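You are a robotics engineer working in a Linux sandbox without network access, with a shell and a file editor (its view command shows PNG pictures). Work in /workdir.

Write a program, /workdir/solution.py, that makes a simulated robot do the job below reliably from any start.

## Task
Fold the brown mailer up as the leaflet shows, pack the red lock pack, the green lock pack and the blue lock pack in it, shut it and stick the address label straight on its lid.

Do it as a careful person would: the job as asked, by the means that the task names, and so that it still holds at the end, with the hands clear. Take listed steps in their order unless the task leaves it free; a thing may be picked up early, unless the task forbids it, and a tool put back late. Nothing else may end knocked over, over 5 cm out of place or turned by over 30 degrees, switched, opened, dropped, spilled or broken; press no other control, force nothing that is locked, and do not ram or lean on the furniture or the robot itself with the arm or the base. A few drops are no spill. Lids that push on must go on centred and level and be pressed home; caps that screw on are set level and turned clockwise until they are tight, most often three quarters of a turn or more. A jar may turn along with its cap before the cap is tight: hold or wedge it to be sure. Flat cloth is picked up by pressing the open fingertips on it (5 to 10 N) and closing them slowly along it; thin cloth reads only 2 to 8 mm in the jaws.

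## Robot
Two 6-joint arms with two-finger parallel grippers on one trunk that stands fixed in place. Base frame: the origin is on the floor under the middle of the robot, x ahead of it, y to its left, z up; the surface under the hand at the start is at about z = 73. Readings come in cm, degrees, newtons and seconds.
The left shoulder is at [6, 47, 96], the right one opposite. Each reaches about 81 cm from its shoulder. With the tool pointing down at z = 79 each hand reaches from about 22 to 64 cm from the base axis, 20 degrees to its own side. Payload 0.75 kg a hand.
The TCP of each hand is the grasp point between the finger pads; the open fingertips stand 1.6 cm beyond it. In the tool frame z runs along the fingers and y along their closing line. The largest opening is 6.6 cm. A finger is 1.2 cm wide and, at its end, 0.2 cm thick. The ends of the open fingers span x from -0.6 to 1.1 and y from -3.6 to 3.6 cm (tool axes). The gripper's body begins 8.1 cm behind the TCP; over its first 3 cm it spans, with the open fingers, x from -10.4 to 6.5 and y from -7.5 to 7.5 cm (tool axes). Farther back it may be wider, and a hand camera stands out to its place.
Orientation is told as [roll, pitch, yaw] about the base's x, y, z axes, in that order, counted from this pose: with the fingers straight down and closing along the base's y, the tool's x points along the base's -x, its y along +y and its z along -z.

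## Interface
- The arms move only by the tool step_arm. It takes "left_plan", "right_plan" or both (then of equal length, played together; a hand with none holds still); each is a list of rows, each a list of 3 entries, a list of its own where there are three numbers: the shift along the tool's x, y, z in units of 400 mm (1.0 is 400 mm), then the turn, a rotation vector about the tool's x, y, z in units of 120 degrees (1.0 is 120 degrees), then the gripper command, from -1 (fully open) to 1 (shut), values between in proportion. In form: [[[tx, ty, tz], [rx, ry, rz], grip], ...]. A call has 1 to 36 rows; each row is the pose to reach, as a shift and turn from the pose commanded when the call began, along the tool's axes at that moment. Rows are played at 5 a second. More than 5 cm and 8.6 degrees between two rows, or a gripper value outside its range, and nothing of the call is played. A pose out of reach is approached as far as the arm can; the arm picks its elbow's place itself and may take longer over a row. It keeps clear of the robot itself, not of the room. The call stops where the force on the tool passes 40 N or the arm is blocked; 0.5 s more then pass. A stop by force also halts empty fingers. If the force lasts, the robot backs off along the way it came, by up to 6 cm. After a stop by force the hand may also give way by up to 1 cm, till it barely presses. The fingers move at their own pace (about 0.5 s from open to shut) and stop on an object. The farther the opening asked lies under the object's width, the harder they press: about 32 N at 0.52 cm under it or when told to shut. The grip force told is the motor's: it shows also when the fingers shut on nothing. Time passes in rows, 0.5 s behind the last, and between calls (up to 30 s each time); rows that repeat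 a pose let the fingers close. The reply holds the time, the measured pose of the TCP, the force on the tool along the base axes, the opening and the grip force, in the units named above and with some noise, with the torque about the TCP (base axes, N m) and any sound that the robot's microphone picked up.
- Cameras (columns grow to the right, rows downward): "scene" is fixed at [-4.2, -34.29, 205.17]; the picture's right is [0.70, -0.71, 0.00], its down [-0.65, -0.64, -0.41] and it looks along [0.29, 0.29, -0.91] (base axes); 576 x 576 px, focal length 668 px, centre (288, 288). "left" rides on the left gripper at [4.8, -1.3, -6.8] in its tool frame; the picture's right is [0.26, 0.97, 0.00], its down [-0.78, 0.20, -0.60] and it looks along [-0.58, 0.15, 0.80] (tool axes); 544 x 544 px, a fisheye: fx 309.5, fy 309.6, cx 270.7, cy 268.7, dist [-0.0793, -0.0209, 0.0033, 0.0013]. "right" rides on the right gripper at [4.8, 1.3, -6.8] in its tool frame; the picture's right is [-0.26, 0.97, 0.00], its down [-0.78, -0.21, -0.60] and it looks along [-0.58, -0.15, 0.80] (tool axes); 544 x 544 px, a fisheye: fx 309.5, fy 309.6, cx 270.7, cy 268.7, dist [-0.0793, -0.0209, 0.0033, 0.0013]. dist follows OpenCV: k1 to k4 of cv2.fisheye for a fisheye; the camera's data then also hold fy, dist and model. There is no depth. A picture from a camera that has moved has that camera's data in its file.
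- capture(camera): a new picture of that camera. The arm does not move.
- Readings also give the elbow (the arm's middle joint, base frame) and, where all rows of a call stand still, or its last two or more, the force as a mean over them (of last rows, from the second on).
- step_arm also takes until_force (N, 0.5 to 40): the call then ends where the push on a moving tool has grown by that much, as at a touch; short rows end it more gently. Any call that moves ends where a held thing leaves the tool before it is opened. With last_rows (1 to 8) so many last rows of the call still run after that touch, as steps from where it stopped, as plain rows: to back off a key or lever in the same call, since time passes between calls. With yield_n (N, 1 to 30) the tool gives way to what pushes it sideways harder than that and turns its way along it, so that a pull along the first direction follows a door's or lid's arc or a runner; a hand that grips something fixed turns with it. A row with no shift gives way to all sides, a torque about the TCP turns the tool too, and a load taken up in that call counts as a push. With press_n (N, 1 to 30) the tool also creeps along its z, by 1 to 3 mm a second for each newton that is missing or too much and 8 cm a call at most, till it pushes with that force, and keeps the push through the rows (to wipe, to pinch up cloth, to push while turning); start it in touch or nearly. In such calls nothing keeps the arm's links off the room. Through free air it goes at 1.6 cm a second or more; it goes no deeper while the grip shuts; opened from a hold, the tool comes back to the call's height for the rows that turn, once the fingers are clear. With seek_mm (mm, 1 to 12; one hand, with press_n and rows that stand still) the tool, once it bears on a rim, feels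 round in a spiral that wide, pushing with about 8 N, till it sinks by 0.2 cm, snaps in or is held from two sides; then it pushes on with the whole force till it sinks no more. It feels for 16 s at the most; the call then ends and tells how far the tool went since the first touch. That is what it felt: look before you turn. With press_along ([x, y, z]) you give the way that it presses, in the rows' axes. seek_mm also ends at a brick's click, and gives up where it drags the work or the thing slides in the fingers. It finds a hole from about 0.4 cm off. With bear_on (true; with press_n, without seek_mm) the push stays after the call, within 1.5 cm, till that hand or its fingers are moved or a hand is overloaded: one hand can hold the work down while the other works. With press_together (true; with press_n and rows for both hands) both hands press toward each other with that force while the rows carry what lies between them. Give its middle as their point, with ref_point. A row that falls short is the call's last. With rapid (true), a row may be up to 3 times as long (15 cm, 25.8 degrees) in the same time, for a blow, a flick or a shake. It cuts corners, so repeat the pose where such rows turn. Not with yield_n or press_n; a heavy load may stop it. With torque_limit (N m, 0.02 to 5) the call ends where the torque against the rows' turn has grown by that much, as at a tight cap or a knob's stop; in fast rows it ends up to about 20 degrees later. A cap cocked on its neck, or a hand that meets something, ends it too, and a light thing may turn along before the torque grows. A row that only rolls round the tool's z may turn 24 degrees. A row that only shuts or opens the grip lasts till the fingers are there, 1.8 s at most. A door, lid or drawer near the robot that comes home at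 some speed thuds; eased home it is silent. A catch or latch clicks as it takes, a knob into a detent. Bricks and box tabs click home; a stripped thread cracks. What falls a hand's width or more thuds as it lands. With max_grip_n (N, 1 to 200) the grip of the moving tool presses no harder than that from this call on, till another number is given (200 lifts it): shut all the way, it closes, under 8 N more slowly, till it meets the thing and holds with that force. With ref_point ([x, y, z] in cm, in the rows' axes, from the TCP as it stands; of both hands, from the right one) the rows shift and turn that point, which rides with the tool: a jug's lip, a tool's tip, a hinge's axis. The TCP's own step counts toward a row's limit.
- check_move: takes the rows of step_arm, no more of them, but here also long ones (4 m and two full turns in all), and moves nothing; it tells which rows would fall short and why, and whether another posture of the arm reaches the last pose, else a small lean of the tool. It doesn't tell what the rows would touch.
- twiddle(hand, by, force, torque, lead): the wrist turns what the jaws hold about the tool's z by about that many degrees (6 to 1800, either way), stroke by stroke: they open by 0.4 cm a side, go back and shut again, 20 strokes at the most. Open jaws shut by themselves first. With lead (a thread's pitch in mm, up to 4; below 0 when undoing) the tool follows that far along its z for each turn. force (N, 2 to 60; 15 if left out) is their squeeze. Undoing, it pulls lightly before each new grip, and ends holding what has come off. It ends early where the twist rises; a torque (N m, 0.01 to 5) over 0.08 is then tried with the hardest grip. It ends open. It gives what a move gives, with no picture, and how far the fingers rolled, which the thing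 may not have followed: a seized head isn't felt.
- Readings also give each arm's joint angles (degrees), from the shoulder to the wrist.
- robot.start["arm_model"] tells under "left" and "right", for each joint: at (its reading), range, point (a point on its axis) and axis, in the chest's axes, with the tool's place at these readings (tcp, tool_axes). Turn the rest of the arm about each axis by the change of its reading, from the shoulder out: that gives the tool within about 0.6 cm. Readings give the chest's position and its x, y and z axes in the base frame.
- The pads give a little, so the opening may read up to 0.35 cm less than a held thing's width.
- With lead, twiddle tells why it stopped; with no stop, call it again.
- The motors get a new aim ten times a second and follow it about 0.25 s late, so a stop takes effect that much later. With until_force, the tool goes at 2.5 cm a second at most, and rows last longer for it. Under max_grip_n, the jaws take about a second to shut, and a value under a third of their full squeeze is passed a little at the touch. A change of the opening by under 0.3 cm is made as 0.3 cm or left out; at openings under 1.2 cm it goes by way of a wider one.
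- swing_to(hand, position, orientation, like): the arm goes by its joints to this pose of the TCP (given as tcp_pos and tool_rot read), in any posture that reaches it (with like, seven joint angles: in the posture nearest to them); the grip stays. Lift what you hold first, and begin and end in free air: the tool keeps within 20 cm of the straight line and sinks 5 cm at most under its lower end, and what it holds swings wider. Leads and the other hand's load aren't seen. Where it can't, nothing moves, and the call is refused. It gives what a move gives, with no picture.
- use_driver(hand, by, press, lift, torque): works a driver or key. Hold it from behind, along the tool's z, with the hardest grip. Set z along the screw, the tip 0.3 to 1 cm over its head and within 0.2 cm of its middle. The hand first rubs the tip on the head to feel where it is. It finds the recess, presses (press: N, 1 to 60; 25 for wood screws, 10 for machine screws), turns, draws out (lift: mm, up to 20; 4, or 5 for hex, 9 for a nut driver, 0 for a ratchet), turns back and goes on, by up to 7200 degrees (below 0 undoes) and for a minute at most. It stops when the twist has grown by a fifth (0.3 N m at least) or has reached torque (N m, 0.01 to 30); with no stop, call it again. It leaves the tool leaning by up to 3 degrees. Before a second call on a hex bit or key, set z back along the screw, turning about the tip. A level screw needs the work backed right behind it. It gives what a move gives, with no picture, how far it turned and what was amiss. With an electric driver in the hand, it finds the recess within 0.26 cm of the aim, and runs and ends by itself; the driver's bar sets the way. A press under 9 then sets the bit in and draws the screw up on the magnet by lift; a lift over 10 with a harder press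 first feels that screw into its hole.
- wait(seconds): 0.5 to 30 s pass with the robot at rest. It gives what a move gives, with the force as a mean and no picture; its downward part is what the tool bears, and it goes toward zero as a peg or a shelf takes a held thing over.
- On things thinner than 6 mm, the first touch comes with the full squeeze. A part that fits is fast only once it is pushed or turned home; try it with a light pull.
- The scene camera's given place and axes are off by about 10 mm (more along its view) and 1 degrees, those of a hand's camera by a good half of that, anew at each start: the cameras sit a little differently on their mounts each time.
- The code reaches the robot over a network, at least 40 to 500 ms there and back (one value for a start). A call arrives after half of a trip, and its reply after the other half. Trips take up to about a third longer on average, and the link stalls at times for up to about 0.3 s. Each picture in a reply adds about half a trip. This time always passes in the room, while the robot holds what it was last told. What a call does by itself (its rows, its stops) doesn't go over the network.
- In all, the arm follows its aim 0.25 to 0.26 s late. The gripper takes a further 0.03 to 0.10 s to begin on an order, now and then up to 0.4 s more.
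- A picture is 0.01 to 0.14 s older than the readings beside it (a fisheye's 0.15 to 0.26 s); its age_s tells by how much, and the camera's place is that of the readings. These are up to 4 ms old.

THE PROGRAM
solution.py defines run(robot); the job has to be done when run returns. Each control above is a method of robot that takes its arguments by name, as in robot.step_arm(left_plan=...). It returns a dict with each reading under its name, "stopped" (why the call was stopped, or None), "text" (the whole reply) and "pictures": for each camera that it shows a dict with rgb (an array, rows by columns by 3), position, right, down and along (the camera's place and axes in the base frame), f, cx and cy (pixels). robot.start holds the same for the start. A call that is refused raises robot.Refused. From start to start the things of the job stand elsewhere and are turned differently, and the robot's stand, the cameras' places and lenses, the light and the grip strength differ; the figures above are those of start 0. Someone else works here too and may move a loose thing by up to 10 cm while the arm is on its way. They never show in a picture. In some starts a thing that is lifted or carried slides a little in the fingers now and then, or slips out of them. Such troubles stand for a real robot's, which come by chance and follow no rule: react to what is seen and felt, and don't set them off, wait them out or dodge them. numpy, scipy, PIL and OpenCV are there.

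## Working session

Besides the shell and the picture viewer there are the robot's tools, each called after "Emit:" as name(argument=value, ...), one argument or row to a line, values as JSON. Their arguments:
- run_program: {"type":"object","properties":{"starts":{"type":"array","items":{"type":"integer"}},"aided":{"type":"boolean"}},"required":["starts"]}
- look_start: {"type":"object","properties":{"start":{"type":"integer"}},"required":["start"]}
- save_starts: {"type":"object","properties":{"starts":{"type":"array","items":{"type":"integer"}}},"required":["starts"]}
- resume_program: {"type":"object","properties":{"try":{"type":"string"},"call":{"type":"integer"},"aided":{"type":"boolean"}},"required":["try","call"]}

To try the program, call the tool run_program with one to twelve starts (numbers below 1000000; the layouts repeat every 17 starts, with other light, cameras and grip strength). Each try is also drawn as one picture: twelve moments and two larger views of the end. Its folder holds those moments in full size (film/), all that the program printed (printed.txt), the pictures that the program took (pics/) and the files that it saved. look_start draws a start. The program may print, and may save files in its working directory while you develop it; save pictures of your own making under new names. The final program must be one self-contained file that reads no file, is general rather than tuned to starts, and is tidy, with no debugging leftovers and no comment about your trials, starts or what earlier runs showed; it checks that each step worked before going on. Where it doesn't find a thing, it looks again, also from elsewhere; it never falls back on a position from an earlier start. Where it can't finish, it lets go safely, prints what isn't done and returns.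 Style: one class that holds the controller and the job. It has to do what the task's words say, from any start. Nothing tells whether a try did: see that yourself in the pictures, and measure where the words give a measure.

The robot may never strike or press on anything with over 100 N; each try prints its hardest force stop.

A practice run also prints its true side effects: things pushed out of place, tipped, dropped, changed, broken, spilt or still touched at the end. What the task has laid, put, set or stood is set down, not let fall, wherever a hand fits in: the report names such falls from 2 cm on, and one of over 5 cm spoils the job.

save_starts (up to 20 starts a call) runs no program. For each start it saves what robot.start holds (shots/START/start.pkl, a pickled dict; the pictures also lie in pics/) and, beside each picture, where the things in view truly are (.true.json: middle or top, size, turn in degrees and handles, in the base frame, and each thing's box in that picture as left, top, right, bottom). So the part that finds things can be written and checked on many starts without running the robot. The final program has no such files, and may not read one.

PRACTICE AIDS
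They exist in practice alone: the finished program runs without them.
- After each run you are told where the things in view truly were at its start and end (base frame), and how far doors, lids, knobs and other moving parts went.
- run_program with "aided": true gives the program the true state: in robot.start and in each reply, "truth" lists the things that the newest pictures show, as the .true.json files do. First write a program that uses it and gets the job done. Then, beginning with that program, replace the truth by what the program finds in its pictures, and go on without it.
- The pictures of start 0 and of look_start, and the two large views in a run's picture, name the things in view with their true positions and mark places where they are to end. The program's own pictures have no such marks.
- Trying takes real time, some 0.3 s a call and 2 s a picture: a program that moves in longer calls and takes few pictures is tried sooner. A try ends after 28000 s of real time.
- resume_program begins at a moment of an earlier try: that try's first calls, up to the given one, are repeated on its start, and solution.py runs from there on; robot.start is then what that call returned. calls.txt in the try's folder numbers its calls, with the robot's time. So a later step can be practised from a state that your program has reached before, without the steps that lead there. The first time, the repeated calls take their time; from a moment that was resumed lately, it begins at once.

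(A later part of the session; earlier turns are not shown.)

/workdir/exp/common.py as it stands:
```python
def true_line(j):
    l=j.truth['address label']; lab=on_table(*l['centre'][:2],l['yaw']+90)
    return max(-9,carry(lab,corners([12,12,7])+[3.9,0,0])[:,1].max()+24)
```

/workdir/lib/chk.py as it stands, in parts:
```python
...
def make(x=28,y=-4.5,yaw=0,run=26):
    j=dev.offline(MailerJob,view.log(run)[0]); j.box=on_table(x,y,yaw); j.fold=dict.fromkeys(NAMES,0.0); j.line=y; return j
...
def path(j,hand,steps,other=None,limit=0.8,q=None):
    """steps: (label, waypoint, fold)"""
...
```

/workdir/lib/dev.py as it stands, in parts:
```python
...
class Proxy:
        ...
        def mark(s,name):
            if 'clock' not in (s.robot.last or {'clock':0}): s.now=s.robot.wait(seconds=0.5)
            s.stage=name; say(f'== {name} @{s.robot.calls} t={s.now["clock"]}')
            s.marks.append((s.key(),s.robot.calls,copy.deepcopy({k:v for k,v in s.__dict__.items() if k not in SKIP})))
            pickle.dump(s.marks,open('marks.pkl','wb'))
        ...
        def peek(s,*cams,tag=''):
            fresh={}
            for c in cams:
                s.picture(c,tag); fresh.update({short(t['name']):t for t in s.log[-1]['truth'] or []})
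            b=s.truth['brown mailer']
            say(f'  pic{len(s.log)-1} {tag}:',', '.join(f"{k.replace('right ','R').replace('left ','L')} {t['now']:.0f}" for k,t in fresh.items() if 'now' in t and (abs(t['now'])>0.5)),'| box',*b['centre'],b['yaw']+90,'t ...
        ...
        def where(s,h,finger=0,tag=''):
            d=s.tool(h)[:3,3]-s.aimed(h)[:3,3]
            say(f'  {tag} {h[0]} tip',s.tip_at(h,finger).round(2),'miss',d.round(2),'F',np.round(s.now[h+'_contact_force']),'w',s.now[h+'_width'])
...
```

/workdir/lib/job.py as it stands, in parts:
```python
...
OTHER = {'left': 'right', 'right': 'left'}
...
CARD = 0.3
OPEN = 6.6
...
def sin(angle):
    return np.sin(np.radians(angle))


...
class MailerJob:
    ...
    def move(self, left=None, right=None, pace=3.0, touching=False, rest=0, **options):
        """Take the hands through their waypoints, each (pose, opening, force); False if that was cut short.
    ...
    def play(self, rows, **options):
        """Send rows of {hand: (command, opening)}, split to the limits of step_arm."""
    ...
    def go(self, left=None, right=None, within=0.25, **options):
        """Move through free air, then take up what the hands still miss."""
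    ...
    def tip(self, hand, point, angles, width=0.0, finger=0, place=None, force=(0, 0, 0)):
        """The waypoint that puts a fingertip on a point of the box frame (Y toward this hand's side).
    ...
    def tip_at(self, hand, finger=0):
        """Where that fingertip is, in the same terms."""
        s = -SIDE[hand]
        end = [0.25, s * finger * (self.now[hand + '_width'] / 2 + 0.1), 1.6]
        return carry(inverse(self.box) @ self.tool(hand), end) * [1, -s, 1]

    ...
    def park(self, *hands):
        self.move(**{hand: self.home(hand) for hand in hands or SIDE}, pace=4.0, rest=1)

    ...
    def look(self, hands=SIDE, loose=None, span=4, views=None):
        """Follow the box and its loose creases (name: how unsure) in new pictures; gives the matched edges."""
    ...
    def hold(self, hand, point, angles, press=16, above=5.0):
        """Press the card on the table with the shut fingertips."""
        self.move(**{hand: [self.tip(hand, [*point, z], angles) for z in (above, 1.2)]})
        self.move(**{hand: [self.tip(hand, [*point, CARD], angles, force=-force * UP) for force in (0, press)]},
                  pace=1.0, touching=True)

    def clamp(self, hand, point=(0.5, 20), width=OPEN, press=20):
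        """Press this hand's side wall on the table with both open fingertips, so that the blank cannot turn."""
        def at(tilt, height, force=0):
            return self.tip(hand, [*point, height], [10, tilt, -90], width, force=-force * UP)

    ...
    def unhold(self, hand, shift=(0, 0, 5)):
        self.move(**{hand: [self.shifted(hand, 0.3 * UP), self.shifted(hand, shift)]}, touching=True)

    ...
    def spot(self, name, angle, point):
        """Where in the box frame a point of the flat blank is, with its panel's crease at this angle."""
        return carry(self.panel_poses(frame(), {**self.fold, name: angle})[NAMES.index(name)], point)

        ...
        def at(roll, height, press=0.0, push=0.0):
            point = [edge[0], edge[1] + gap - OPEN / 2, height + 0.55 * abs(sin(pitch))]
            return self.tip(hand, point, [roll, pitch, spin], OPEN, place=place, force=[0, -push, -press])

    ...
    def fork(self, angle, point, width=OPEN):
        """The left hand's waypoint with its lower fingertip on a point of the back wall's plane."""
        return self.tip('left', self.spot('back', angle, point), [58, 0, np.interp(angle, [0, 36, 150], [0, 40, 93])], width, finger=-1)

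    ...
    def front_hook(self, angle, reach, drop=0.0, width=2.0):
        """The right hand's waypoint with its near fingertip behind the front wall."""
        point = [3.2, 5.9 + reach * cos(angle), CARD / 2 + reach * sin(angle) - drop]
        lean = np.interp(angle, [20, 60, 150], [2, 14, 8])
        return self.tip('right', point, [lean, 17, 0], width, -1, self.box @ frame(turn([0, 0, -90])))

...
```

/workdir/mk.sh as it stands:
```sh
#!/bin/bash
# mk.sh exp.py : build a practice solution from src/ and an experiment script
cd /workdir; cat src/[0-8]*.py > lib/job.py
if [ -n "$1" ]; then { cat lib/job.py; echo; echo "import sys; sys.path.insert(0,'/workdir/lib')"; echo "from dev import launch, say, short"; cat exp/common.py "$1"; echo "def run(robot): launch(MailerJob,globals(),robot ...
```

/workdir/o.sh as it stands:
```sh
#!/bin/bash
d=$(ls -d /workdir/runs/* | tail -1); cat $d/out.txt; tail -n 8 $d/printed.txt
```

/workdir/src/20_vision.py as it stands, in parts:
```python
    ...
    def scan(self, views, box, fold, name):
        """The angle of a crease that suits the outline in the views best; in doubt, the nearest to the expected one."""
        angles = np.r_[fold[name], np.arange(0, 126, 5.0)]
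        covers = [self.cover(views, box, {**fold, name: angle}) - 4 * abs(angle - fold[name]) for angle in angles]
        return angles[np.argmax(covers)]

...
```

View /workdir/tmp/a.png

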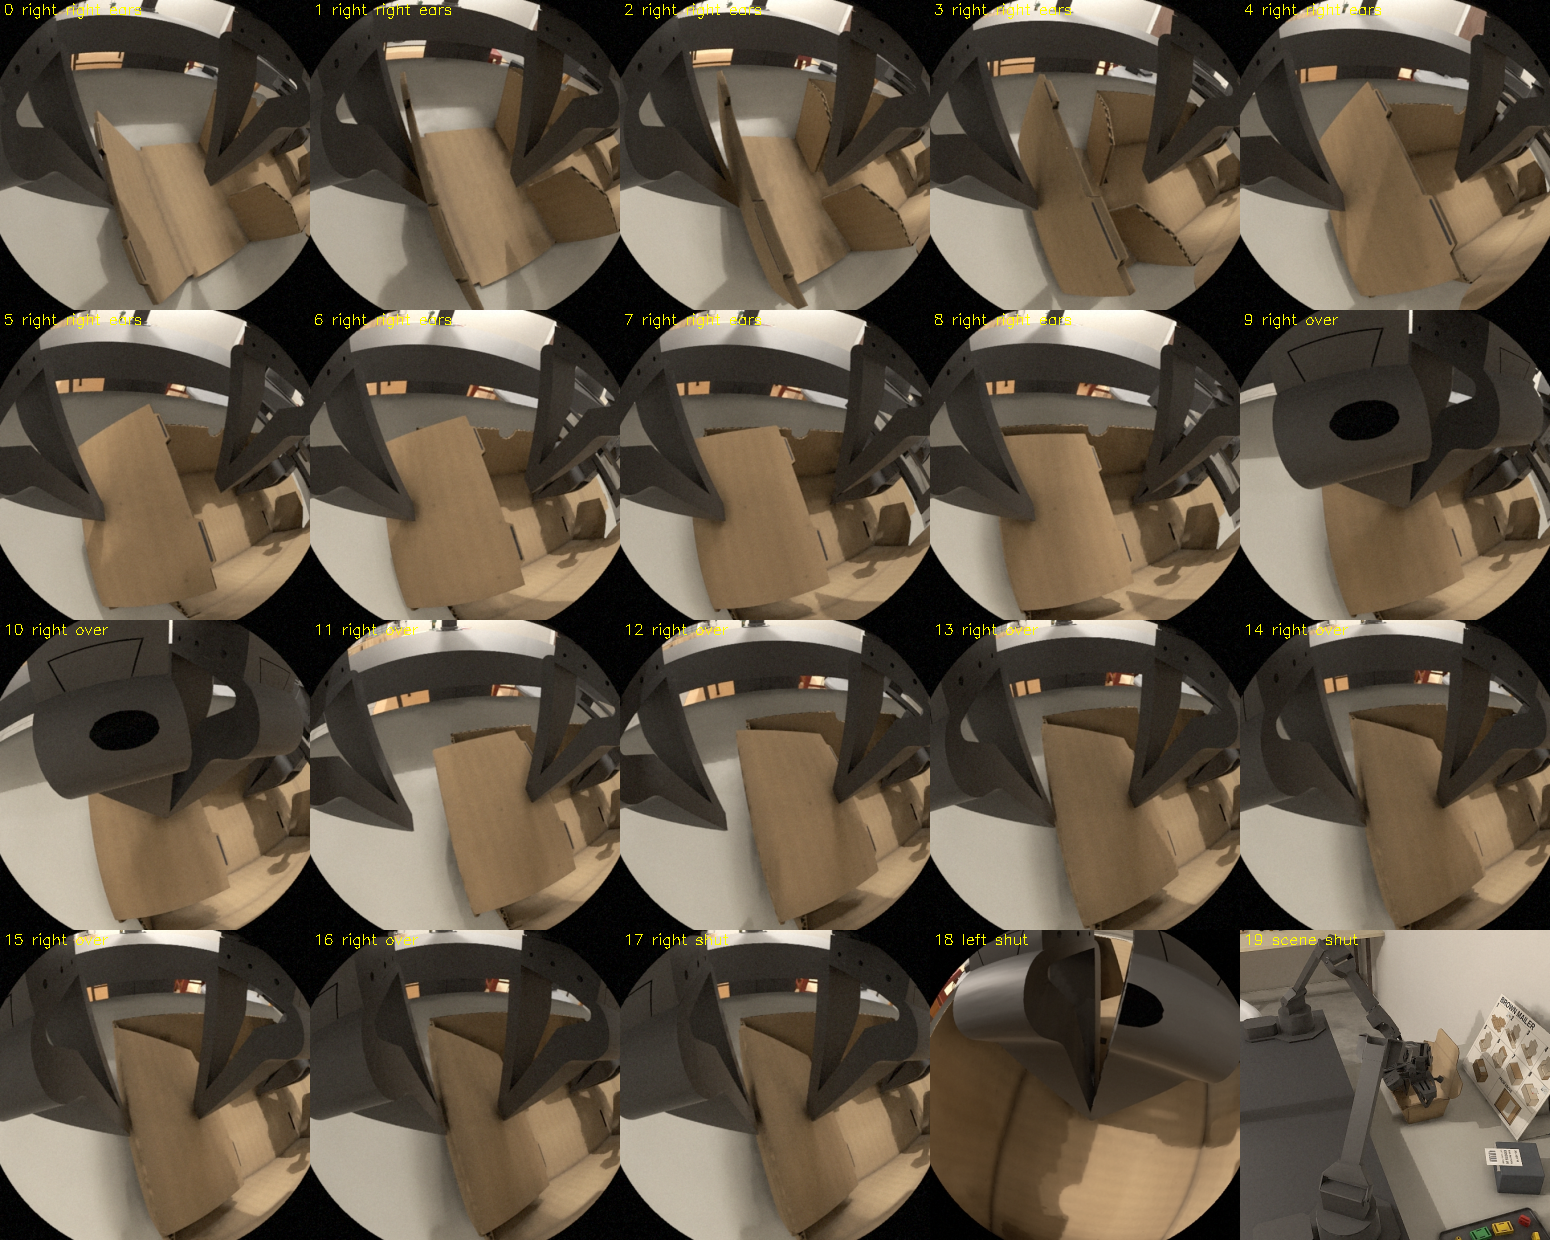

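```bash
cd /workdir
cat > exp/e25.py <<'E'
def script(j):
    if j.stage=='front0':
        j.hold('left',(2.5,2.5),(26,5,-78),15)
        rest = j.fold['front']
        drop = min(1.3, 6.3 * sin(rest) - 0.6)
        j.go(right=[j.front_hook(rest, 7.0, down, OPEN) for down in (-4, drop + 0.7 * sin(rest))])
        j.play([{'right': (j.sent['right'], 3.0)}], max_grip_n=4)
        width = j.now['right_width']
        reach = 7.1 - (OPEN - width) / 2
        way = [j.front_hook(angle, reach, drop - 0.6 * max(0, sin(angle) - sin(rest)), width) for angle in np.arange(rest + 2, 58, 5)]
        j.move(right=[(pose, 3.0, force) for pose, _, force in way], pace=0.8, touching=True)
        j.move(right=[j.front_hook(angle, 5.0, width=3.0) for angle in np.linspace(72, 150, 8)], pace=1.0, touching=True, max_grip_n=200); j.where('right',-1); j.peek('right','left')
        for a in (160,170,180):
            j.move(right=j.front_hook(a,5.0,width=3.0),pace=1,touching=True); j.where('right',-1); j.peek('right','left')
        j.now=j.robot.wait(seconds=10); j.peek('right','left')
        j.move(right=[j.front_hook(angle, 5.0, width=3.0) for angle in np.linspace(170, 70, 7)] + [j.front_hook(70, 5, -6, 3.0)], pace=1.5, touching=True)
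        j.peek('right','left')
        j.fold['front']=88
        j.unhold('left',(0,4,10)); j.park(); j.look(loose={'front':15,'back':5}); j.now=j.robot.wait(seconds=20); j.peek('left','right','scene'); j.mark('front')
E
./mk.sh exp/e25.py
```

```text
(no output)
```

Emit:
resume_program(
  try="043_start4",
  call=136,
  aided=true,
)

```text
start 4: the program ran to its end; ended at 384 s after 34 calls; force stops 0; side effects: none; picture: runs/051_start4/film.png
truly, at the start (base frame, cm): brown mailer middle [28.7, -3.6, 73.1], turned -103.0 degrees; red lock pack middle [26.3, 26.7, 74.0], turned -96.0 degrees; brown mailer inside top [29.1, -3.6, 73.3], turned -103.0 degrees; green lock pack middle [37.5, 25.1, 74.0], turned 89.0 degrees; blue lock pack middle [45.9, 14.7, 74.0], turned -88.0 degrees; address label middle [49.5, -35.0, 80.5], turned -111.0 degrees; brown mailer left inner wall middle [33.1, 15.4, 73.1], turned to 0.0 degrees (shut 90.0, open 0.0); brown mailer left wall top middle [32.3, 12.0, 73.1], turned to 0.0 degrees (shut 90.0, open 0.0); brown mailer left back ear middle [40.0, 5.7, 73.1], turned to 0.0 degrees (shut 90.0, open 0.0); brown mailer left outer wall middle [31.5, 8.6, 73.1], turned to -0.0 degrees (shut 90.0, open 0.0); brown mailer right back ear middle [34.7, -16.9, 73.1], turned to 0.0 degrees (shut 90.0, open 0.0); brown mailer left lid wing middle [48.6, 2.6, 73.1], turned to 0.0 degrees (shut 90.0, open 0.0); brown mailer right outer wall middle [25.8, -15.7, 73.1], turned to -0.0 degrees (shut 90.0, open 0.0); brown mailer right wall top middle [25.0, -19.1, 73.1], turned to 0.0 degrees (shut 90.0, open 0.0); brown mailer back wall middle [37.5, -5.6, 73.1], turned to -0.0 degrees (shut 90.0, open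 0.0); brown mailer right inner wall middle [24.3, -22.5, 73.1], turned to 0.0 degrees (shut 90.0, open 0.0)
truly, at the end (base frame, cm): brown mailer middle [38.3, 1.1, 73.2], turned -91.0 degrees; red lock pack middle [55.7, 18.9, 76.0], turned 180.0 degrees; brown mailer inside top [38.7, 1.1, 73.3], turned -91.0 degrees; green lock pack middle [55.7, 19.8, 74.0], turned -179.0 degrees; blue lock pack middle [56.9, 27.0, 74.0], turned 0.0 degrees; address label middle [49.5, -35.0, 80.5], turned -111.0 degrees; brown mailer left lid wing middle [53.6, 11.4, 81.0], turned to 18.3 degrees (shut 90.0, open 0.0); brown mailer left inner wall middle [38.5, 20.6, 73.2], turned to -0.0 degrees (shut 90.0, open 0.0); brown mailer left front ear middle [31.0, 12.1, 76.4], turned to -45.1 degrees (shut 90.0, open 0.0); brown mailer left wall top middle [38.5, 17.1, 73.2], turned to -0.2 degrees (shut 90.0, open 0.0); brown mailer right lid wing middle [53.8, -9.5, 80.4], turned to 0.1 degrees (shut 90.0, open 0.0); brown mailer right inner wall middle [38.1, -18.3, 73.2], turned to 0.1 degrees (shut 90.0, open 0.0); brown mailer left back ear middle [46.7, 12.7, 75.0], turned to 0.1 degrees (shut 90.0, open 0.0); brown mailer right wall top middle [38.2, -14.8, 73.2], turned to -0.1 degrees (shut 90.0, open 0.0); brown mailer right front ear middle [30.8, -9.6, 76.4], turned to -45.1 degrees (shut 90.0, open 0.0); brown mailer right back ear middle [46.5, -10.6, 75.0], turned to 0.3 degrees (shut 90.0, open 0.0)
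truly, parts that move: brown mailer left inner wall turns from 90 (shut) to 0 (open) degrees: 0 at the start, 0 to 0 on the way, -0 at the end; brown mailer left wall top turns from 90 (shut) to 0 (open) degrees: 0 at the start, -0.2 to 0 on the way, -0.2 at the end; brown mailer left back ear turns from 90 (shut) to 0 (open) degrees: 0 at the start, 0 to 0.1 on the way, 0.1 at the end; brown mailer left outer wall turns from 90 (shut) to 0 (open) degrees: -0 at the start, -0 to 0.8 on the way, 0.1 at the end; brown mailer right back ear turns from 90 (shut) to 0 (open) degrees: 0 at the start, 0 to 0.3 on the way, 0.3 at the end; brown mailer left lid wing turns from 90 (shut) to 0 (open) degrees: 0 at the start, 0 to 18.3 on the way, 18.3 at the end; brown mailer right outer wall turns from 90 (shut) to 0 (open) degrees: -0 at the start, -0 to 0.2 on the way, 0 at the end; brown mailer right wall top turns from 90 (shut) to 0 (open) degrees: 0 at the start, -0.1 to 0 on the way, -0.1 at the end
```

```bash
cd /workdir; ./o.sh | cut -c1-150
```

```text
resumed 0.03 043_start4 front0
   r tip [-2.13  2.38  3.44] miss [-0.52  0.83  0.79] F [-11. -11.   9.] w 3.03
  pic1 : front 139, back 37, Rfront ear -9, Lfront ear -9, Lwing 18 | box 38.2 1.0 73.1 -1.0 tilt 0
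   r tip [-1.79  2.36  3.05] miss [-0.54  0.85  1.19] F [-12. -13.  16.] w 3.06
  pic3 : front 146, back 37, Rfront ear -26, Lfront ear -26, Lwing 18 | box 38.2 1.1 73.1 -1.0 tilt 0
   r tip [-1.44  2.33  2.55] miss [-0.4   0.88  1.53] F [-14. -16.  21.] w 3.09
  pic5 : front 158, back 37, Rfront ear -66, Lfront ear -66, Lwing 18 | box 38.3 1.1 73.1 -1.0 tilt 0
   r tip [-1.07  2.35  1.75] miss [-0.14  0.83  1.6 ] F [-14. -16.  24.] w 3.06
  pic7 : front 162, back 37, Rfront ear -78, Lfront ear -78, Lwing 18 | box 38.3 1.1 73.1 -1.0 tilt 0
  pic9 : front 162, back 37, Rfront ear -79, Lfront ear -79, Lwing 18 | box 38.3 1.2 73.1 -1.0 tilt 0
  pic11 : back 37, front 97, Rfront ear -45, Lfront ear -45, Lwing 18 | box 38.3 1.2 73.1 -1.0 tilt 0
  look13 [38.5  1.4] -0.6 err [0.2 0.3 0.4] good 593/691 front 97/None back 36/None
  pic16 : Lwing 18, Lfront ear -45, Rfront ear -45 | box 38.3 1.1 73.2 -1.0 tilt 0
== front @170 t=383.4
end @170 t=383.4
```

```bash
cd /workdir; cat > exp/e25.py <<'E'
def overbend(j,hand,at,sign,goal,hold):
    angle=goal
    for k in range(5):
        j.move(**{hand:at(angle)},pace=1,touching=True)
        x,_,z=j.tip_at(hand,-1); got=np.degrees(np.arctan2(z-CARD/2,sign*x-5.9)); say('  cmd',round(angle),'got',round(got,1),j.now[hand+'_contact_force'])
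        if got>goal-1.5: break
        angle+=goal-got
    j.peek(hand,OTHER[hand]); j.now=j.robot.wait(seconds=hold); j.peek(hand,OTHER[hand])
    return angle
def fork2(j,angle,x,y=7,z=0):
    return j.tip('left', j.spot('back', angle, [x,y,z]), [np.interp(angle,[105,135],[58,30]), 0, np.interp(angle, [0, 36, 150], [0, 40, 93])], OPEN, finger=-1)
def script(j):
    if j.stage=='front0':
        j.hold('left',(2.5,2.5),(26,5,-78),15)
        rest = j.fold['front']
        drop = min(1.3, 6.3 * sin(rest) - 0.6)
        j.go(right=[j.front_hook(rest, 7.0, down, OPEN) for down in (-4, drop + 0.7 * sin(rest))])
        j.play([{'right': (j.sent['right'], 3.0)}], max_grip_n=4)
        width = j.now['right_width']
        reach = 7.1 - (OPEN - width) / 2
        way = [j.front_hook(angle, reach, drop - 0.6 * max(0, sin(angle) - sin(rest)), width) for angle in np.arange(rest + 2, 58, 5)]
        j.move(right=[(pose, 3.0, force) for pose, _, force in way], pace=0.8, touching=True)
        j.move(right=[j.front_hook(angle, 5.0, width=3.0) for angle in np.linspace(72, 140, 8)], pace=1.0, touching=True, max_grip_n=200)
        a=overbend(j,'right',lambda a:j.front_hook(a,5.0,width=3.0),-1,146,30)
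        j.move(right=[j.front_hook(angle, 5.0, width=3.0) for angle in np.linspace(a, 70, 7)] + [j.front_hook(70, 5, -6, 3.0)], pace=1.5, touching=True)
        j.peek('right')
        j.fold['front']=88
        j.unhold('left',(0,4,10)); j.park(); j.look(loose={'front':15,'back':5,'left front ear':15,'right front ear':15}); j.mark('front')
    if j.stage=='front':
        j.clamp('right'); rest=j.fold['back']; x=18.2
        j.go(left=[j.fork(rest, [x, 17, z]) for z in (2, -2.0)])
        way = [j.fork(rest, [x, 8.5, -2.0])]+[fork2(j,a,np.interp(a,[100,126],[18.2,11.2])) for a in np.arange(max(30,rest+5),140,7)]
        j.move(left=way, pace=1.2, touching=True); j.peek('scene')
        a=overbend(j,'left',lambda a:fork2(j,a,11.2),1,146,10)
        j.move(left=[fork2(j,b,np.interp(b,[90,120],[15,11.2])) for b in np.arange(a,72,-8)]+[fork2(j,72,15,18)],pace=2,touching=True); j.peek('scene','left')
        j.fold['back']=88
        j.unhold('right'); j.park(); j.look(loose={'back':15,'left wing':8,'lid':4,'front':5,'left back ear':15,'right back ear':15}); j.mark('back')
E
./mk.sh exp/e25.py; cat > tmp/p9.py <<'E'
import sys; sys.path.insert(0,'/workdir/lib')
from chk import *
exec(open('/workdir/exp/e25.py').read())
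j=make(38,1)
j.fold.update({'front':88,'back':37,'lid':0,'left wing':18})
hold=j.tip('right',[0.5,20,0.3],[10,0,-90],OPEN)
path(j,'left',[(f'{a}',fork2(j,a,np.interp(a,[100,126],[18.2,11.2])),{'back':min(a,148),'left back ear':-25*(a>140)}) for a in (42,70,90,100,107,114,121,128,135,146,160)],hold,limit=0.6)
path(j,'left',[(f'{a}',fork2(j,a,np.interp(a,[90,120],[15,11.2]),y),{'back':max(88,a),'left back ear':-10}) for a,y in ((120,7),(104,7),(88,7),(72,7),(72,12),(72,18))],hold,limit=0.6)
E
python3 tmp/p9.py
```

```text
      42 reach 0.0 q [ 26  46  79  74  52 -65] table 8.8 plat 26.1 xmax 61 hands 19.6 {'f+:lid': -0.4, 'f+:Lwing': -0.9, 's+:Lwing': -0.4}
      70 reach 0.0 q [ 29  35  95  79  49 -83] table 11.8 plat 20.2 xmax 54 hands 20.6 {'f+:lid': -0.4, 'f+:Lwing': -0.4, 's+:Lwing': 0.3}
      90 reach 0.0 q [ 32  29 105  85  47 -98] table 12.2 plat 15.3 xmax 49 hands 21.1 {'f+:lid': -0.3, 'f+:Lwing': -0.2}
     100 reach 0.0 q [  33   27  110   89   45 -107] table 11.8 plat 13.0 xmax 47 hands 21.2 {'f+:lid': -0.3, 'f+:Lwing': -0.2}
     107 reach 0.0 q [  34   29  112   91   43 -113] table 9.9 plat 12.0 xmax 46 hands 20.9 {'f+:lid': -0.2, 'f+:Lwing': -0.2}
     114 reach 0.0 q [  37   30  111   85   38 -111] table 8.8 plat 11.5 xmax 45 hands 20.5 {'f+:lid': -0.2, 'f+:Lwing': -0.2, 'fish:Lwing': 0.3}
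     121 reach 0.0 q [  38   32  109   75   34 -105] table 7.8 plat 11.5 xmax 45 hands 20.1 {'f+:back': -0.0, 'f+:lid': -0.2, 'f+:Lwing': -0.1, 's-:Lwing': -0.1, 'rail:Lwing': 0.3, 'fish:Lwing': -0.2}
     128 reach 0.0 q [ 40  33 105  62  31 -95] table 7.4 plat 11.6 xmax 45 hands 20.0 {'f+:back': -0.2, 'f+:Lback ear': 0.4, 'f-:lid': 0.1, 'f-:Lfront ear': 0.5, 'f-:Lwing': 0.1, 's-:lid': 0.1, 's-:Lwing': -1.2, 'rail:Lwing': 0.2, 'fish:Lwing': -0.0}
     135 reach 0.0 q [ 43  33 103  46  30 -81] table 8.1 plat 11.2 xmax 45 hands 18.3 {'f+:back': -0.2, 'f+:Lback ear': 0.5, 'f-:front': 0.1, 'f-:lid': -0.4, 'f-:tuck': 0.6, 'f-:Lfront ear': 0.1, 'f-:Lwing': -0.4, 's-:lid': -0.6, 's-:tuck': 0.1, 's-:Lwing': -1.2}
     146 reach 0.0 q [ 43  34 105  49  29 -89] table 7.3 plat 10.5 xmax 44 hands 18.5 {'f+:back': -0.2, 'f-:front': -0.7, 'f-:lid': -0.5, 'f-:Lfront ear': -0.8, 'f-:Lwing': -1.1, 's-:lid': 0.5, 's-:Lwing': 0.2}
     160 reach 0.0 q [ 44  35 106  53  27 -95] table 6.0 plat 9.8 xmax 43 hands 18.3 {'f+:back': -0.4, 'f+:lid': 0.3, 'f+:Lback ear': -0.0, 'f-:front': -0.4, 'f-:lid': -0.1, 'f-:Lfront ear': -0.4, 'f-:Lwing': -0.9, 's-:lid': -0.0, 's-:Lwing': -0.4}
     120 reach 0.0 q [  38   34  107   78   34 -108] table 6.6 plat 12.2 xmax 46 hands 19.9 {'f+:back': -0.2, 'f+:lid': 0.5, 'f+:Lback ear': 0.1, 's-:Lwing': -0.7, 'rail:Lwing': -0.7, 'fish:Lwing': -0.1}
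     104 reach 0.0 q [  33   35  110   95   46 -119] table 6.7 plat 13.3 xmax 47 hands 20.4 {'f+:back': 0.4, 'f+:lid': -0.3, 'f+:Lwing': -0.2, 'rail:Lwing': 0.1}
      88 reach 0.0 q [  31   34  105   88   46 -103] table 9.0 plat 15.7 xmax 49 hands 20.5 {'f+:lid': -0.3, 'f+:Lwing': -0.3}
      72 reach 0.0 q [ 30  37  98  84  48 -91] table 8.9 plat 18.7 xmax 53 hands 20.1 {'rail:Lwing': 0.4, 'fish:Lwing': 0.2}
      72 reach 0.0 q [ 24  34 104  83  51 -96] table 8.9 plat 18.7 xmax 53 hands 25.0 {'f-:Lwing': 0.5}
      72 reach 0.0 q [  16   32  109   79   56 -100] table 8.9 plat 18.7 xmax 53 hands 31.0 {}
```

```bash
cd /workdir; python3 - <<'E'
import re
s=open('exp/e25.py').read()
a=s.index('def fork2'); b=s.index('def script')
s=s[:a]+'''def fork2(j,angle,x,y=7,z=0,w=None):
    w=np.interp(angle,[108,138],[OPEN,2.4]) if w is None else w
    return j.tip('left', j.spot('back', angle, [x,y,z]), [np.interp(angle,[115,140],[58,44]), 0, np.interp(angle, [0, 36, 130], [0, 40, 85])], w, finger=-1)
'''+s[b:]
s=s.replace('[100,126],[18.2,11.2]','[85,115],[18.2,11.2]').replace("fork2(j,b,np.interp(b,[90,120],[15,11.2]))","fork2(j,b,np.interp(b,[90,120],[15,11.2]),w=np.interp(b,[125,146],[OPEN,2.4]))")
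open('exp/e25.py','w').write(s)
E
./mk.sh exp/e25.py; sed -i 's/\[100,126\]/[85,115]/' tmp/p9.py; python3 tmp/p9.py | cut -c1-220
```

```text
      42 reach 0.0 q [ 26  46  79  74  52 -66] table 8.8 plat 26.1 xmax 61 hands 19.6 {'f+:lid': -0.4, 'f+:Lwing': -0.9, 's+:Lwing': -0.4}
      70 reach 0.0 q [ 29  35  95  79  49 -84] table 11.8 plat 20.1 xmax 54 hands 20.6 {'f+:lid': -0.3, 'f+:Lwing': -0.4, 's+:Lwing': 0.3}
      90 reach 0.0 q [  32   31  106   86   46 -101] table 11.0 plat 15.3 xmax 49 hands 20.9 {'f+:lid': -0.3, 'f+:Lwing': -0.3}
     100 reach 0.0 q [  33   33  109   93   46 -114] table 8.3 plat 13.6 xmax 47 hands 20.7 {'f+:lid': -0.3, 'f+:Lwing': -0.2}
     107 reach 0.0 q [  33   35  110   96   46 -122] table 6.4 plat 12.9 xmax 47 hands 20.5 {'f+:back': 0.3, 'f+:lid': -0.2, 'f+:Lwing': -0.2, 'rail:Lwing': 0.1}
     114 reach 0.0 q [  33   38  110   98   46 -129] table 4.5 plat 13.1 xmax 47 hands 20.4 {'f+:back': -0.3, 'f+:lid': 0.4, 'f+:Lback ear': -0.1, 'f+:Lwing': 0.5, 'f-:Lwing': 0.5, 's-:Lwing': -0.6, 'rail:Lwing': -0.4}
     121 reach 0.0 q [  34   38  109   95   43 -129] table 4.5 plat 13.1 xmax 47 hands 20.4 {'f+:back': -0.2, 'f+:lid': 0.6, 'f+:Lback ear': -0.0, 'f-:Lwing': -0.3, 's-:Lwing': -1.4, 'rail:Lwing': -0.3}
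     128 reach 0.0 q [  35   37  108   91   40 -127] table 4.8 plat 13.0 xmax 47 hands 20.5 {'f+:back': -0.2, 'f+:Lback ear': 0.1, 'f-:lid': 0.4, 'f-:Lwing': -1.1, 's-:Lwing': -1.1, 'rail:Lwing': 0.1}
     135 reach 0.0 q [  36   37  107   85   36 -122] table 5.0 plat 13.0 xmax 47 hands 20.4 {'f+:back': -0.2, 'f+:Lback ear': 0.2, 'f-:lid': -0.3, 'f-:Lwing': -0.9, 's-:Lwing': -0.1}
     146 reach 0.0 q [  37   37  107   81   34 -118] table 4.8 plat 12.6 xmax 46 hands 20.3 {'f+:back': -0.2, 'f+:Lback ear': 0.3, 'f-:lid': -0.5, 'f-:Lwing': -0.6}
     160 reach 0.0 q [  37   38  108   85   34 -122] table 3.6 plat 12.0 xmax 45 hands 20.1 {'f+:back': -0.4, 'f+:lid': 0.5, 'f+:Lback ear': -0.5, 's+:Lback ear': 0.4, 'f-:lid': -0.5, 'f-:Lwing': -0.8, 's-:Lwing': 0.4}
     120 reach 0.0 q [  33   38  109   96   44 -129] table 4.4 plat 13.1 xmax 47 hands 20.4 {'f+:back': -0.2, 'f+:lid': 0.6, 'f+:Lback ear': -0.1, 'f-:Lwing': -0.3, 's-:Lwing': -1.2, 'rail:Lwing': -0.3}
     104 reach 0.0 q [  33   35  110   95   46 -120] table 6.7 plat 13.3 xmax 47 hands 20.5 {'f+:back': 0.4, 'f+:lid': -0.3, 'f+:Lwing': -0.2, 'rail:Lwing': 0.1}
      88 reach 0.0 q [  31   34  105   88   46 -104] table 9.0 plat 15.7 xmax 49 hands 20.5 {'f+:lid': -0.3, 'f+:Lwing': -0.3}
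      72 reach 0.0 q [ 30  37  98  84  48 -92] table 8.9 plat 18.7 xmax 53 hands 20.1 {'rail:Lwing': 0.4, 'fish:Lwing': 0.2}
      72 reach 0.0 q [ 24  34 104  83  51 -96] table 8.9 plat 18.7 xmax 53 hands 25.1 {'f-:Lwing': 0.5}
      72 reach 0.0 q [  16   32  109   79   56 -101] table 8.9 plat 18.7 xmax 53 hands 31.0 {}
```

Emit:
resume_program(
  try="043_start4",
  call=136,
  aided=true,
)

```text
start 4: the program ran to its end; ended at 436 s after 46 calls; force stops 1, the hardest at 40 N; side effects: none; picture: runs/052_start4/film.png
truly, at the start (base frame, cm): brown mailer middle [28.7, -3.6, 73.1], turned -103.0 degrees; red lock pack middle [26.3, 26.7, 74.0], turned -96.0 degrees; brown mailer inside top [29.1, -3.6, 73.3], turned -103.0 degrees; green lock pack middle [37.5, 25.1, 74.0], turned 89.0 degrees; blue lock pack middle [45.9, 14.7, 74.0], turned -88.0 degrees; address label middle [49.5, -35.0, 80.5], turned -111.0 degrees; brown mailer left inner wall middle [33.1, 15.4, 73.1], turned to 0.0 degrees (shut 90.0, open 0.0); brown mailer left wall top middle [32.3, 12.0, 73.1], turned to 0.0 degrees (shut 90.0, open 0.0); brown mailer left back ear middle [40.0, 5.7, 73.1], turned to 0.0 degrees (shut 90.0, open 0.0); brown mailer left outer wall middle [31.5, 8.6, 73.1], turned to -0.0 degrees (shut 90.0, open 0.0); brown mailer right back ear middle [34.7, -16.9, 73.1], turned to 0.0 degrees (shut 90.0, open 0.0); brown mailer left lid wing middle [48.6, 2.6, 73.1], turned to 0.0 degrees (shut 90.0, open 0.0); brown mailer right outer wall middle [25.8, -15.7, 73.1], turned to -0.0 degrees (shut 90.0, open 0.0); brown mailer right wall top middle [25.0, -19.1, 73.1], turned to 0.0 degrees (shut 90.0, open 0.0); brown mailer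 back wall middle [37.5, -5.6, 73.1], turned to -0.0 degrees (shut 90.0, open 0.0); brown mailer right inner wall middle [24.3, -22.5, 73.1], turned to 0.0 degrees (shut 90.0, open 0.0)
truly, at the end (base frame, cm): brown mailer middle [30.8, -2.1, 73.2], turned -69.0 degrees; red lock pack middle [55.7, 18.9, 76.0], turned 180.0 degrees; brown mailer inside top [31.2, -1.9, 73.3], turned -69.0 degrees; green lock pack middle [55.7, 19.8, 74.0], turned -179.0 degrees; blue lock pack middle [56.9, 27.0, 74.0], turned 0.0 degrees; address label middle [49.5, -35.0, 80.5], turned -111.0 degrees; brown mailer left lid wing middle [40.0, 12.7, 82.2], turned to 14.8 degrees (shut 90.0, open 0.0); brown mailer tuck flap middle [49.7, 5.2, 87.9], turned to 0.2 degrees (shut 90.0, open 0.0); brown mailer right lid wing middle [48.0, -6.7, 81.8], turned to 0.1 degrees (shut 90.0, open 0.0); brown mailer lid middle [44.2, 3.1, 81.8], turned to -0.0 degrees (shut 90.0, open 0.0); brown mailer left back ear middle [34.1, 11.7, 75.3], turned to -1.4 degrees (shut 90.0, open 0.0); brown mailer right back ear middle [42.5, -10.0, 75.3], turned to 0.4 degrees (shut 90.0, open 0.0); brown mailer right inner wall middle [37.9, -20.2, 73.2], turned to 0.3 degrees (shut 90.0, open 0.0); brown mailer right front ear middle [28.6, -15.3, 76.2], turned to -19.8 degrees (shut 90.0, open 0.0); brown mailer right wall top middle [36.6, -17.0, 73.2], turned to 0.2 degrees (shut 90.0, open 0.0); brown mailer right outer wall middle [35.4, -13.7, 73.2], turned to -0.2 degrees (shut 90.0, open 0.0)
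truly, parts that move: brown mailer left inner wall turns from 90 (shut) to 0 (open) degrees: 0 at the start, 0 to 0 on the way, 0 at the end; brown mailer left wall top turns from 90 (shut) to 0 (open) degrees: 0 at the start, -0.2 to 0.4 on the way, 0.4 at the end; brown mailer left back ear turns from 90 (shut) to 0 (open) degrees: 0 at the start, -1.4 to 4.3 on the way, -1.4 at the end; brown mailer left outer wall turns from 90 (shut) to 0 (open) degrees: -0 at the start, -0 to 0.8 on the way, 0.3 at the end; brown mailer right back ear turns from 90 (shut) to 0 (open) degrees: 0 at the start, 0 to 0.4 on the way, 0.4 at the end; brown mailer left lid wing turns from 90 (shut) to 0 (open) degrees: 0 at the start, 0 to 23.4 on the way, 14.8 at the end; brown mailer right outer wall turns from 90 (shut) to 0 (open) degrees: -0 at the start, -0.2 to 0.2 on the way, -0.2 at the end; brown mailer right wall top turns from 90 (shut) to 0 (open) degrees: 0 at the start, -0.3 to 0.2 on the way, 0.2 at the end
```

```bash
cd /workdir; ./o.sh | cut -c1-170; python3 lib/view.py - "range(len(L)-9,len(L))" 5 310
```

```text
resumed 0.03 043_start4 front0
  cmd 146 got 135.7 [-7.7, -6.2, 7.7]
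  cmd 156 got 143.2 [-12.0, -12.7, 14.6]
  cmd 159 got 146.2 [-11.0, -12.5, 14.2]
  pic1 : front 147, back 37, Rfront ear -28, Lfront ear -28, Lwing 18 | box 38.3 1.1 73.1 -1.0 tilt 0
  pic3 : front 150, back 37, Rfront ear -39, Lfront ear -39, Lwing 18 | box 38.3 1.2 73.1 0.0 tilt 0
  pic4 : back 37, front 89, Lfront ear -20, Rfront ear -20, Lwing 18 | box 38.3 1.2 73.1 0.0 tilt 0
  look6 [38.5  1.4] -0.5 err [ 0.2  0.2 -0.5] good 609/717 front 89/None back 36/None Lfront ear -2/-20 Rfront ear 4/-20
== front @159 t=378.4
   clamp right [0.29 0.29] -0.0 [np.float64(0.29), np.float64(0.34)] [-6.3, -5.4, 22.7] [0.14, -0.12, -0.09]
  pic7 : Lwing 23, back 100, lid -4 | box 37.6 1.2 73.1 1.0 tilt 0
  cmd 146 got 110.3 [7.9, 3.8, 13.0]
  cmd 182 got 127.1 [8.1, 4.1, 17.9]
   !169 [405.2] stopped in row 2 (right hand): the force on the tool passed its limit at 40 N (the readings are from after the stop); the commanded pose is now the measur
   ?169 {'l table': 0.5}
  cmd 201 got 163.8 [5.9, -3.7, -7.8]
  pic9 : Lback ear 1, back 94, Lwing 17, Rfront ear -20 | box 35.8 1.3 73.2 6.0 tilt 0
  pic11 : Lback ear 1, back 91, Lwing 17, Rfront ear -20 | box 35.2 1.3 73.2 8.0 tilt 0
   ?175 {'l table': 0.5}
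  pic13 : Lwing 15, Rfront ear -20, Lback ear -1, front 88 | box 30.8 -2.1 73.2 21.0 tilt 0
   poor look 0.12295081967213115
  look15 [31.  -1.8] 21.2 err [0.2 0.3 0.2] good 623/721 back 45/None Lwing 15/15 lid 1/0 front 87/None Lback ear -2/-1 Rback ear 0/0
== back @182 t=436.1
end @182 t=436.1
```

View /workdir/tmp/a.png

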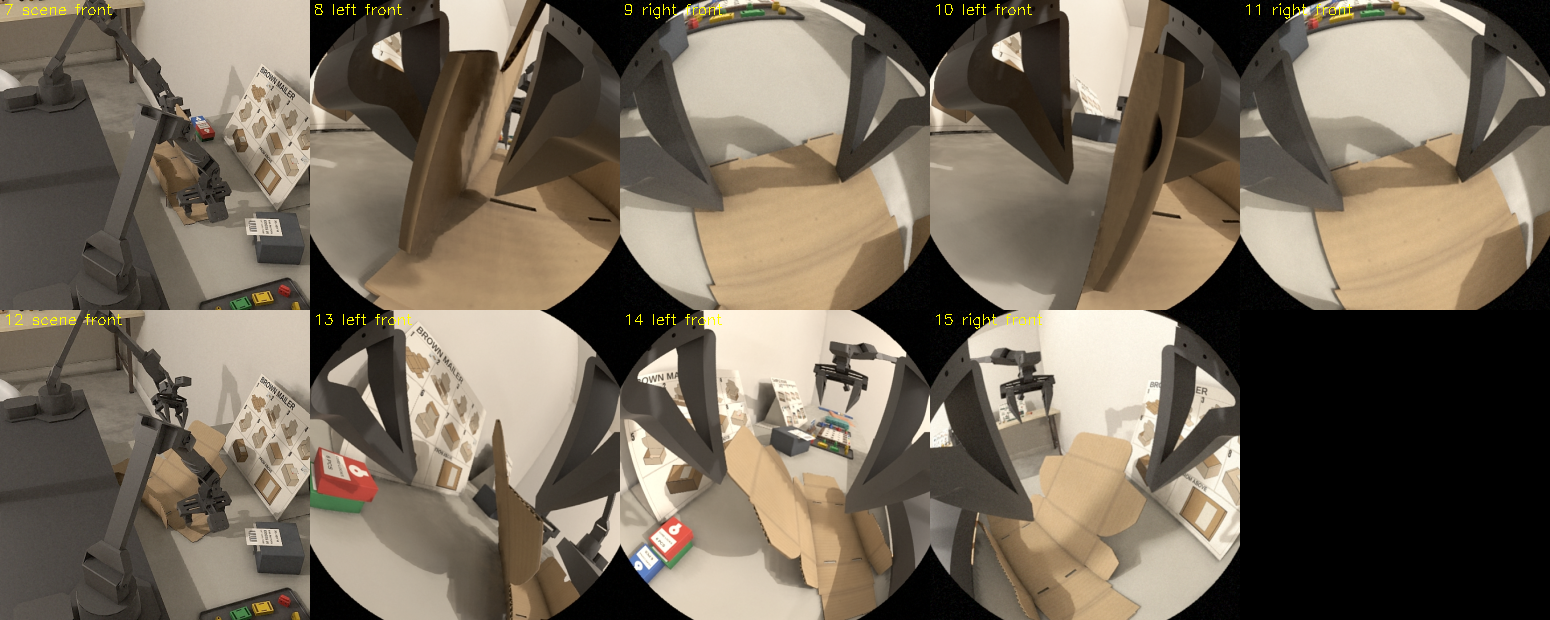

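```bash
cd /workdir; python3 - <<'E'
s=open('exp/e25.py').read()
a=s.index('def fork2'); b=s.index('def script')
s=s[:a]+'''def fork2(j,angle,x,y=7,z=0,w=OPEN):
    return j.tip('left', j.spot('back', angle, [x,y,z]), [np.interp(angle,[100,128],[58,44]), 0, np.interp(angle, [0, 36, 130], [0, 40, 85])], w, finger=-1)
'''+s[b:]
s=s.replace("angle+=goal-got","angle=min(goal+18,angle+goal-got)")
a=s.index("        way = [j.fork(rest, [x, 8.5"); b=s.index("        j.fold['back']=88")
s=s[:a]+'''        way = [j.fork(rest, [x, 8.5, -2.0])]+[fork2(j,a,x) for a in np.linspace(max(30,rest+5),130,12)]
        j.move(left=way, pace=1.2, touching=True); j.peek('left','scene')
        j.move(left=[fork2(j,132,14,w=5.5),fork2(j,135,11.2,w=4.0)], pace=1.0, touching=True); j.where('left',-1); j.peek('left','scene')
        j.move(left=fork2(j,142,11.2,w=2.4), pace=1.0, touching=True); j.where('left',-1); j.peek('left','scene')
        a=overbend(j,'left',lambda a:fork2(j,a,11.2,w=2.4),1,146,10); j.peek('scene')
        j.move(left=[fork2(j,138,11.2,w=4),fork2(j,125,12.5,w=5.5),fork2(j,110,16)]+[fork2(j,b,17) for b in (100,90,80,72)]+[fork2(j,72,17,18)],pace=2,touching=True); j.peek('scene','left')
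'''+s[b:]
open('exp/e25.py','w').write(s)
E
sed -i 's/np.arange(0, 126, 5.0)/np.arange(-40, 126, 5.0)/' src/20_vision.py; ./mk.sh exp/e25.py
```

```text
(no output)
```

Emit:
resume_program(
  try="052_start4",
  call=159,
  aided=true,
)

```text
start 4: the program ran to its end; ended at 443 s after 33 calls; force stops 1, the hardest at 40 N; side effects: none; picture: runs/053_start4/film.png
truly, at the start (base frame, cm): brown mailer middle [28.7, -3.6, 73.1], turned -103.0 degrees; red lock pack middle [26.3, 26.7, 74.0], turned -96.0 degrees; brown mailer inside top [29.1, -3.6, 73.3], turned -103.0 degrees; green lock pack middle [37.5, 25.1, 74.0], turned 89.0 degrees; blue lock pack middle [45.9, 14.7, 74.0], turned -88.0 degrees; address label middle [49.5, -35.0, 80.5], turned -111.0 degrees; brown mailer left inner wall middle [33.1, 15.4, 73.1], turned to 0.0 degrees (shut 90.0, open 0.0); brown mailer left wall top middle [32.3, 12.0, 73.1], turned to 0.0 degrees (shut 90.0, open 0.0); brown mailer left back ear middle [40.0, 5.7, 73.1], turned to 0.0 degrees (shut 90.0, open 0.0); brown mailer left outer wall middle [31.5, 8.6, 73.1], turned to -0.0 degrees (shut 90.0, open 0.0); brown mailer right back ear middle [34.7, -16.9, 73.1], turned to 0.0 degrees (shut 90.0, open 0.0); brown mailer left lid wing middle [48.6, 2.6, 73.1], turned to 0.0 degrees (shut 90.0, open 0.0); brown mailer right outer wall middle [25.8, -15.7, 73.1], turned to -0.0 degrees (shut 90.0, open 0.0); brown mailer right wall top middle [25.0, -19.1, 73.1], turned to 0.0 degrees (shut 90.0, open 0.0); brown mailer back wall middle [37.5, -5.6, 73.1], turned to -0.0 degrees (shut 90.0, open 0.0); brown mailer right inner wall middle [24.3, -22.5, 73.1], turned to 0.0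 degrees (shut 90.0, open 0.0)
truly, at the end (base frame, cm): brown mailer middle [36.8, 0.3, 73.1], turned -85.0 degrees; red lock pack middle [55.7, 18.9, 76.0], turned 180.0 degrees; brown mailer inside top [37.2, 0.4, 73.3], turned -85.0 degrees; green lock pack middle [55.7, 19.8, 74.0], turned -179.0 degrees; blue lock pack middle [56.9, 27.0, 74.0], turned 0.0 degrees; address label middle [49.5, -35.0, 80.5], turned -111.0 degrees; brown mailer left lid wing middle [43.0, 11.3, 85.0], turned to 16.3 degrees (shut 90.0, open 0.0); brown mailer right lid wing middle [45.3, -9.6, 84.8], turned to 0.1 degrees (shut 90.0, open 0.0); brown mailer tuck flap middle [47.7, 1.2, 92.6], turned to 0.2 degrees (shut 90.0, open 0.0); brown mailer left back ear middle [43.4, 11.8, 76.3], turned to -44.2 degrees (shut 90.0, open 0.0); brown mailer lid middle [44.4, 0.9, 84.7], turned to -26.8 degrees (shut 90.0, open 0.0); brown mailer left inner wall middle [35.3, 19.7, 73.2], turned to 0.0 degrees (shut 90.0, open 0.0); brown mailer left wall top middle [35.5, 16.3, 73.2], turned to -0.0 degrees (shut 90.0, open 0.0); brown mailer right back ear middle [45.1, -9.9, 76.3], turned to -44.4 degrees (shut 90.0, open 0.0); brown mailer left outer wall middle [35.8, 12.8, 73.2], turned to 0.0 degrees (shut 90.0, open 0.0); brown mailer left front ear middle [28.6, 11.2, 76.0], turned to -20.5 degrees (shut 90.0, open 0.0)
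truly, parts that move: brown mailer left inner wall turns from 90 (shut) to 0 (open) degrees: 0 at the start, 0 to 0 on the way, 0 at the end; brown mailer left wall top turns from 90 (shut) to 0 (open) degrees: 0 at the start, -0.2 to 0 on the way, -0 at the end; brown mailer left back ear turns from 90 (shut) to 0 (open) degrees: 0 at the start, -78.4 to 0.1 on the way, -44.2 at the end; brown mailer left outer wall turns from 90 (shut) to 0 (open) degrees: -0 at the start, -0 to 0.8 on the way, 0 at the end; brown mailer right back ear turns from 90 (shut) to 0 (open) degrees: 0 at the start, -44.4 to 0.3 on the way, -44.4 at the end; brown mailer left lid wing turns from 90 (shut) to 0 (open) degrees: 0 at the start, 0 to 18.3 on the way, 16.3 at the end; brown mailer right outer wall turns from 90 (shut) to 0 (open) degrees: -0 at the start, -0.7 to 0.2 on the way, 0 at the end; brown mailer right wall top turns from 90 (shut) to 0 (open) degrees: 0 at the start, -0.4 to 0 on the way, -0 at the end
```

```bash
cd /workdir; ./o.sh | cut -c1-170; python3 lib/view.py - "[i for i in range(len(L)) if L[i]['cam']=='left' or i==len(L)-1]" 4 380
```

```text
resumed 0.02 052_start4 front
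   clamp right [0.28 0.31] 0.2 [np.float64(0.28), np.float64(0.36)] [-8.2, -5.8, 21.2] [0.06, -0.72, -0.28]
  pic1 : Lwing 18, Lfront ear -20, lid 4, Rfront ear -20, front 89 | box 37.7 1.2 73.2 1.0 tilt 0
   l tip [3.1  7.16 4.94] miss [0.75 0.19 0.86] F [-12.  13.  19.] w 4.11
  pic3 : Lwing 9, Lback ear -1, Lfront ear -20, lid -17, Rback ear -1 | box 39.2 1.1 73.2 -3.0 tilt 0
   l tip [3.   6.84 5.33] miss [ 1.05 -0.14  1.73] F [-10.  12.  24.] w 2.58
  pic5 : Lwing 15, Lback ear -8, Lfront ear -20, lid -34, Rback ear -8 | box 39.5 1.0 73.1 -4.0 tilt 0
  cmd 146 got 122.3 [-2.7, 5.0, 21.4]
   !175 [409.8] stopped in row 2 (left hand): the force on the tool passed its limit at 40 N (the readings are from after the stop); the commanded pose is now the measure
  cmd 164 got 122.9 [-3.0, 2.7, 4.9]
  cmd 164 got 125.1 [-7.3, 11.5, 36.6]
  cmd 164 got 127.3 [-5.6, 10.9, 33.7]
  cmd 164 got 128.9 [-5.2, 10.2, 32.0]
  pic7 : Lwing 16, Lback ear -40, Lfront ear -20, lid -45, front 89 | box 39.8 0.8 73.1 -4.0 tilt 0
  pic9 : Lwing 14, Lback ear -78, Lfront ear -20, Router -1, lid -55, front 89 | box 39.8 0.8 73.2 -4.0 tilt 0
  pic10 : Lwing 14, Lback ear -78, Lfront ear -20, Router -1, lid -55, front 89 | box 39.8 0.8 73.2 -4.0 tilt 0
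  pic12 : Lwing 16, Rfront ear -20, Rback ear -44, Lback ear -44, lid -27 | box 36.8 0.3 73.1 5.0 tilt 0
  look14 [37.   0.7] 4.4 err [ 0.2  0.4 -0.6] good 551/744 back 87/None Lwing 20/16 lid -17/-27 front 80/None Lback ear -39/-44 Rback ear -42/-44
== back @192 t=442.8
end @192 t=442.8
```

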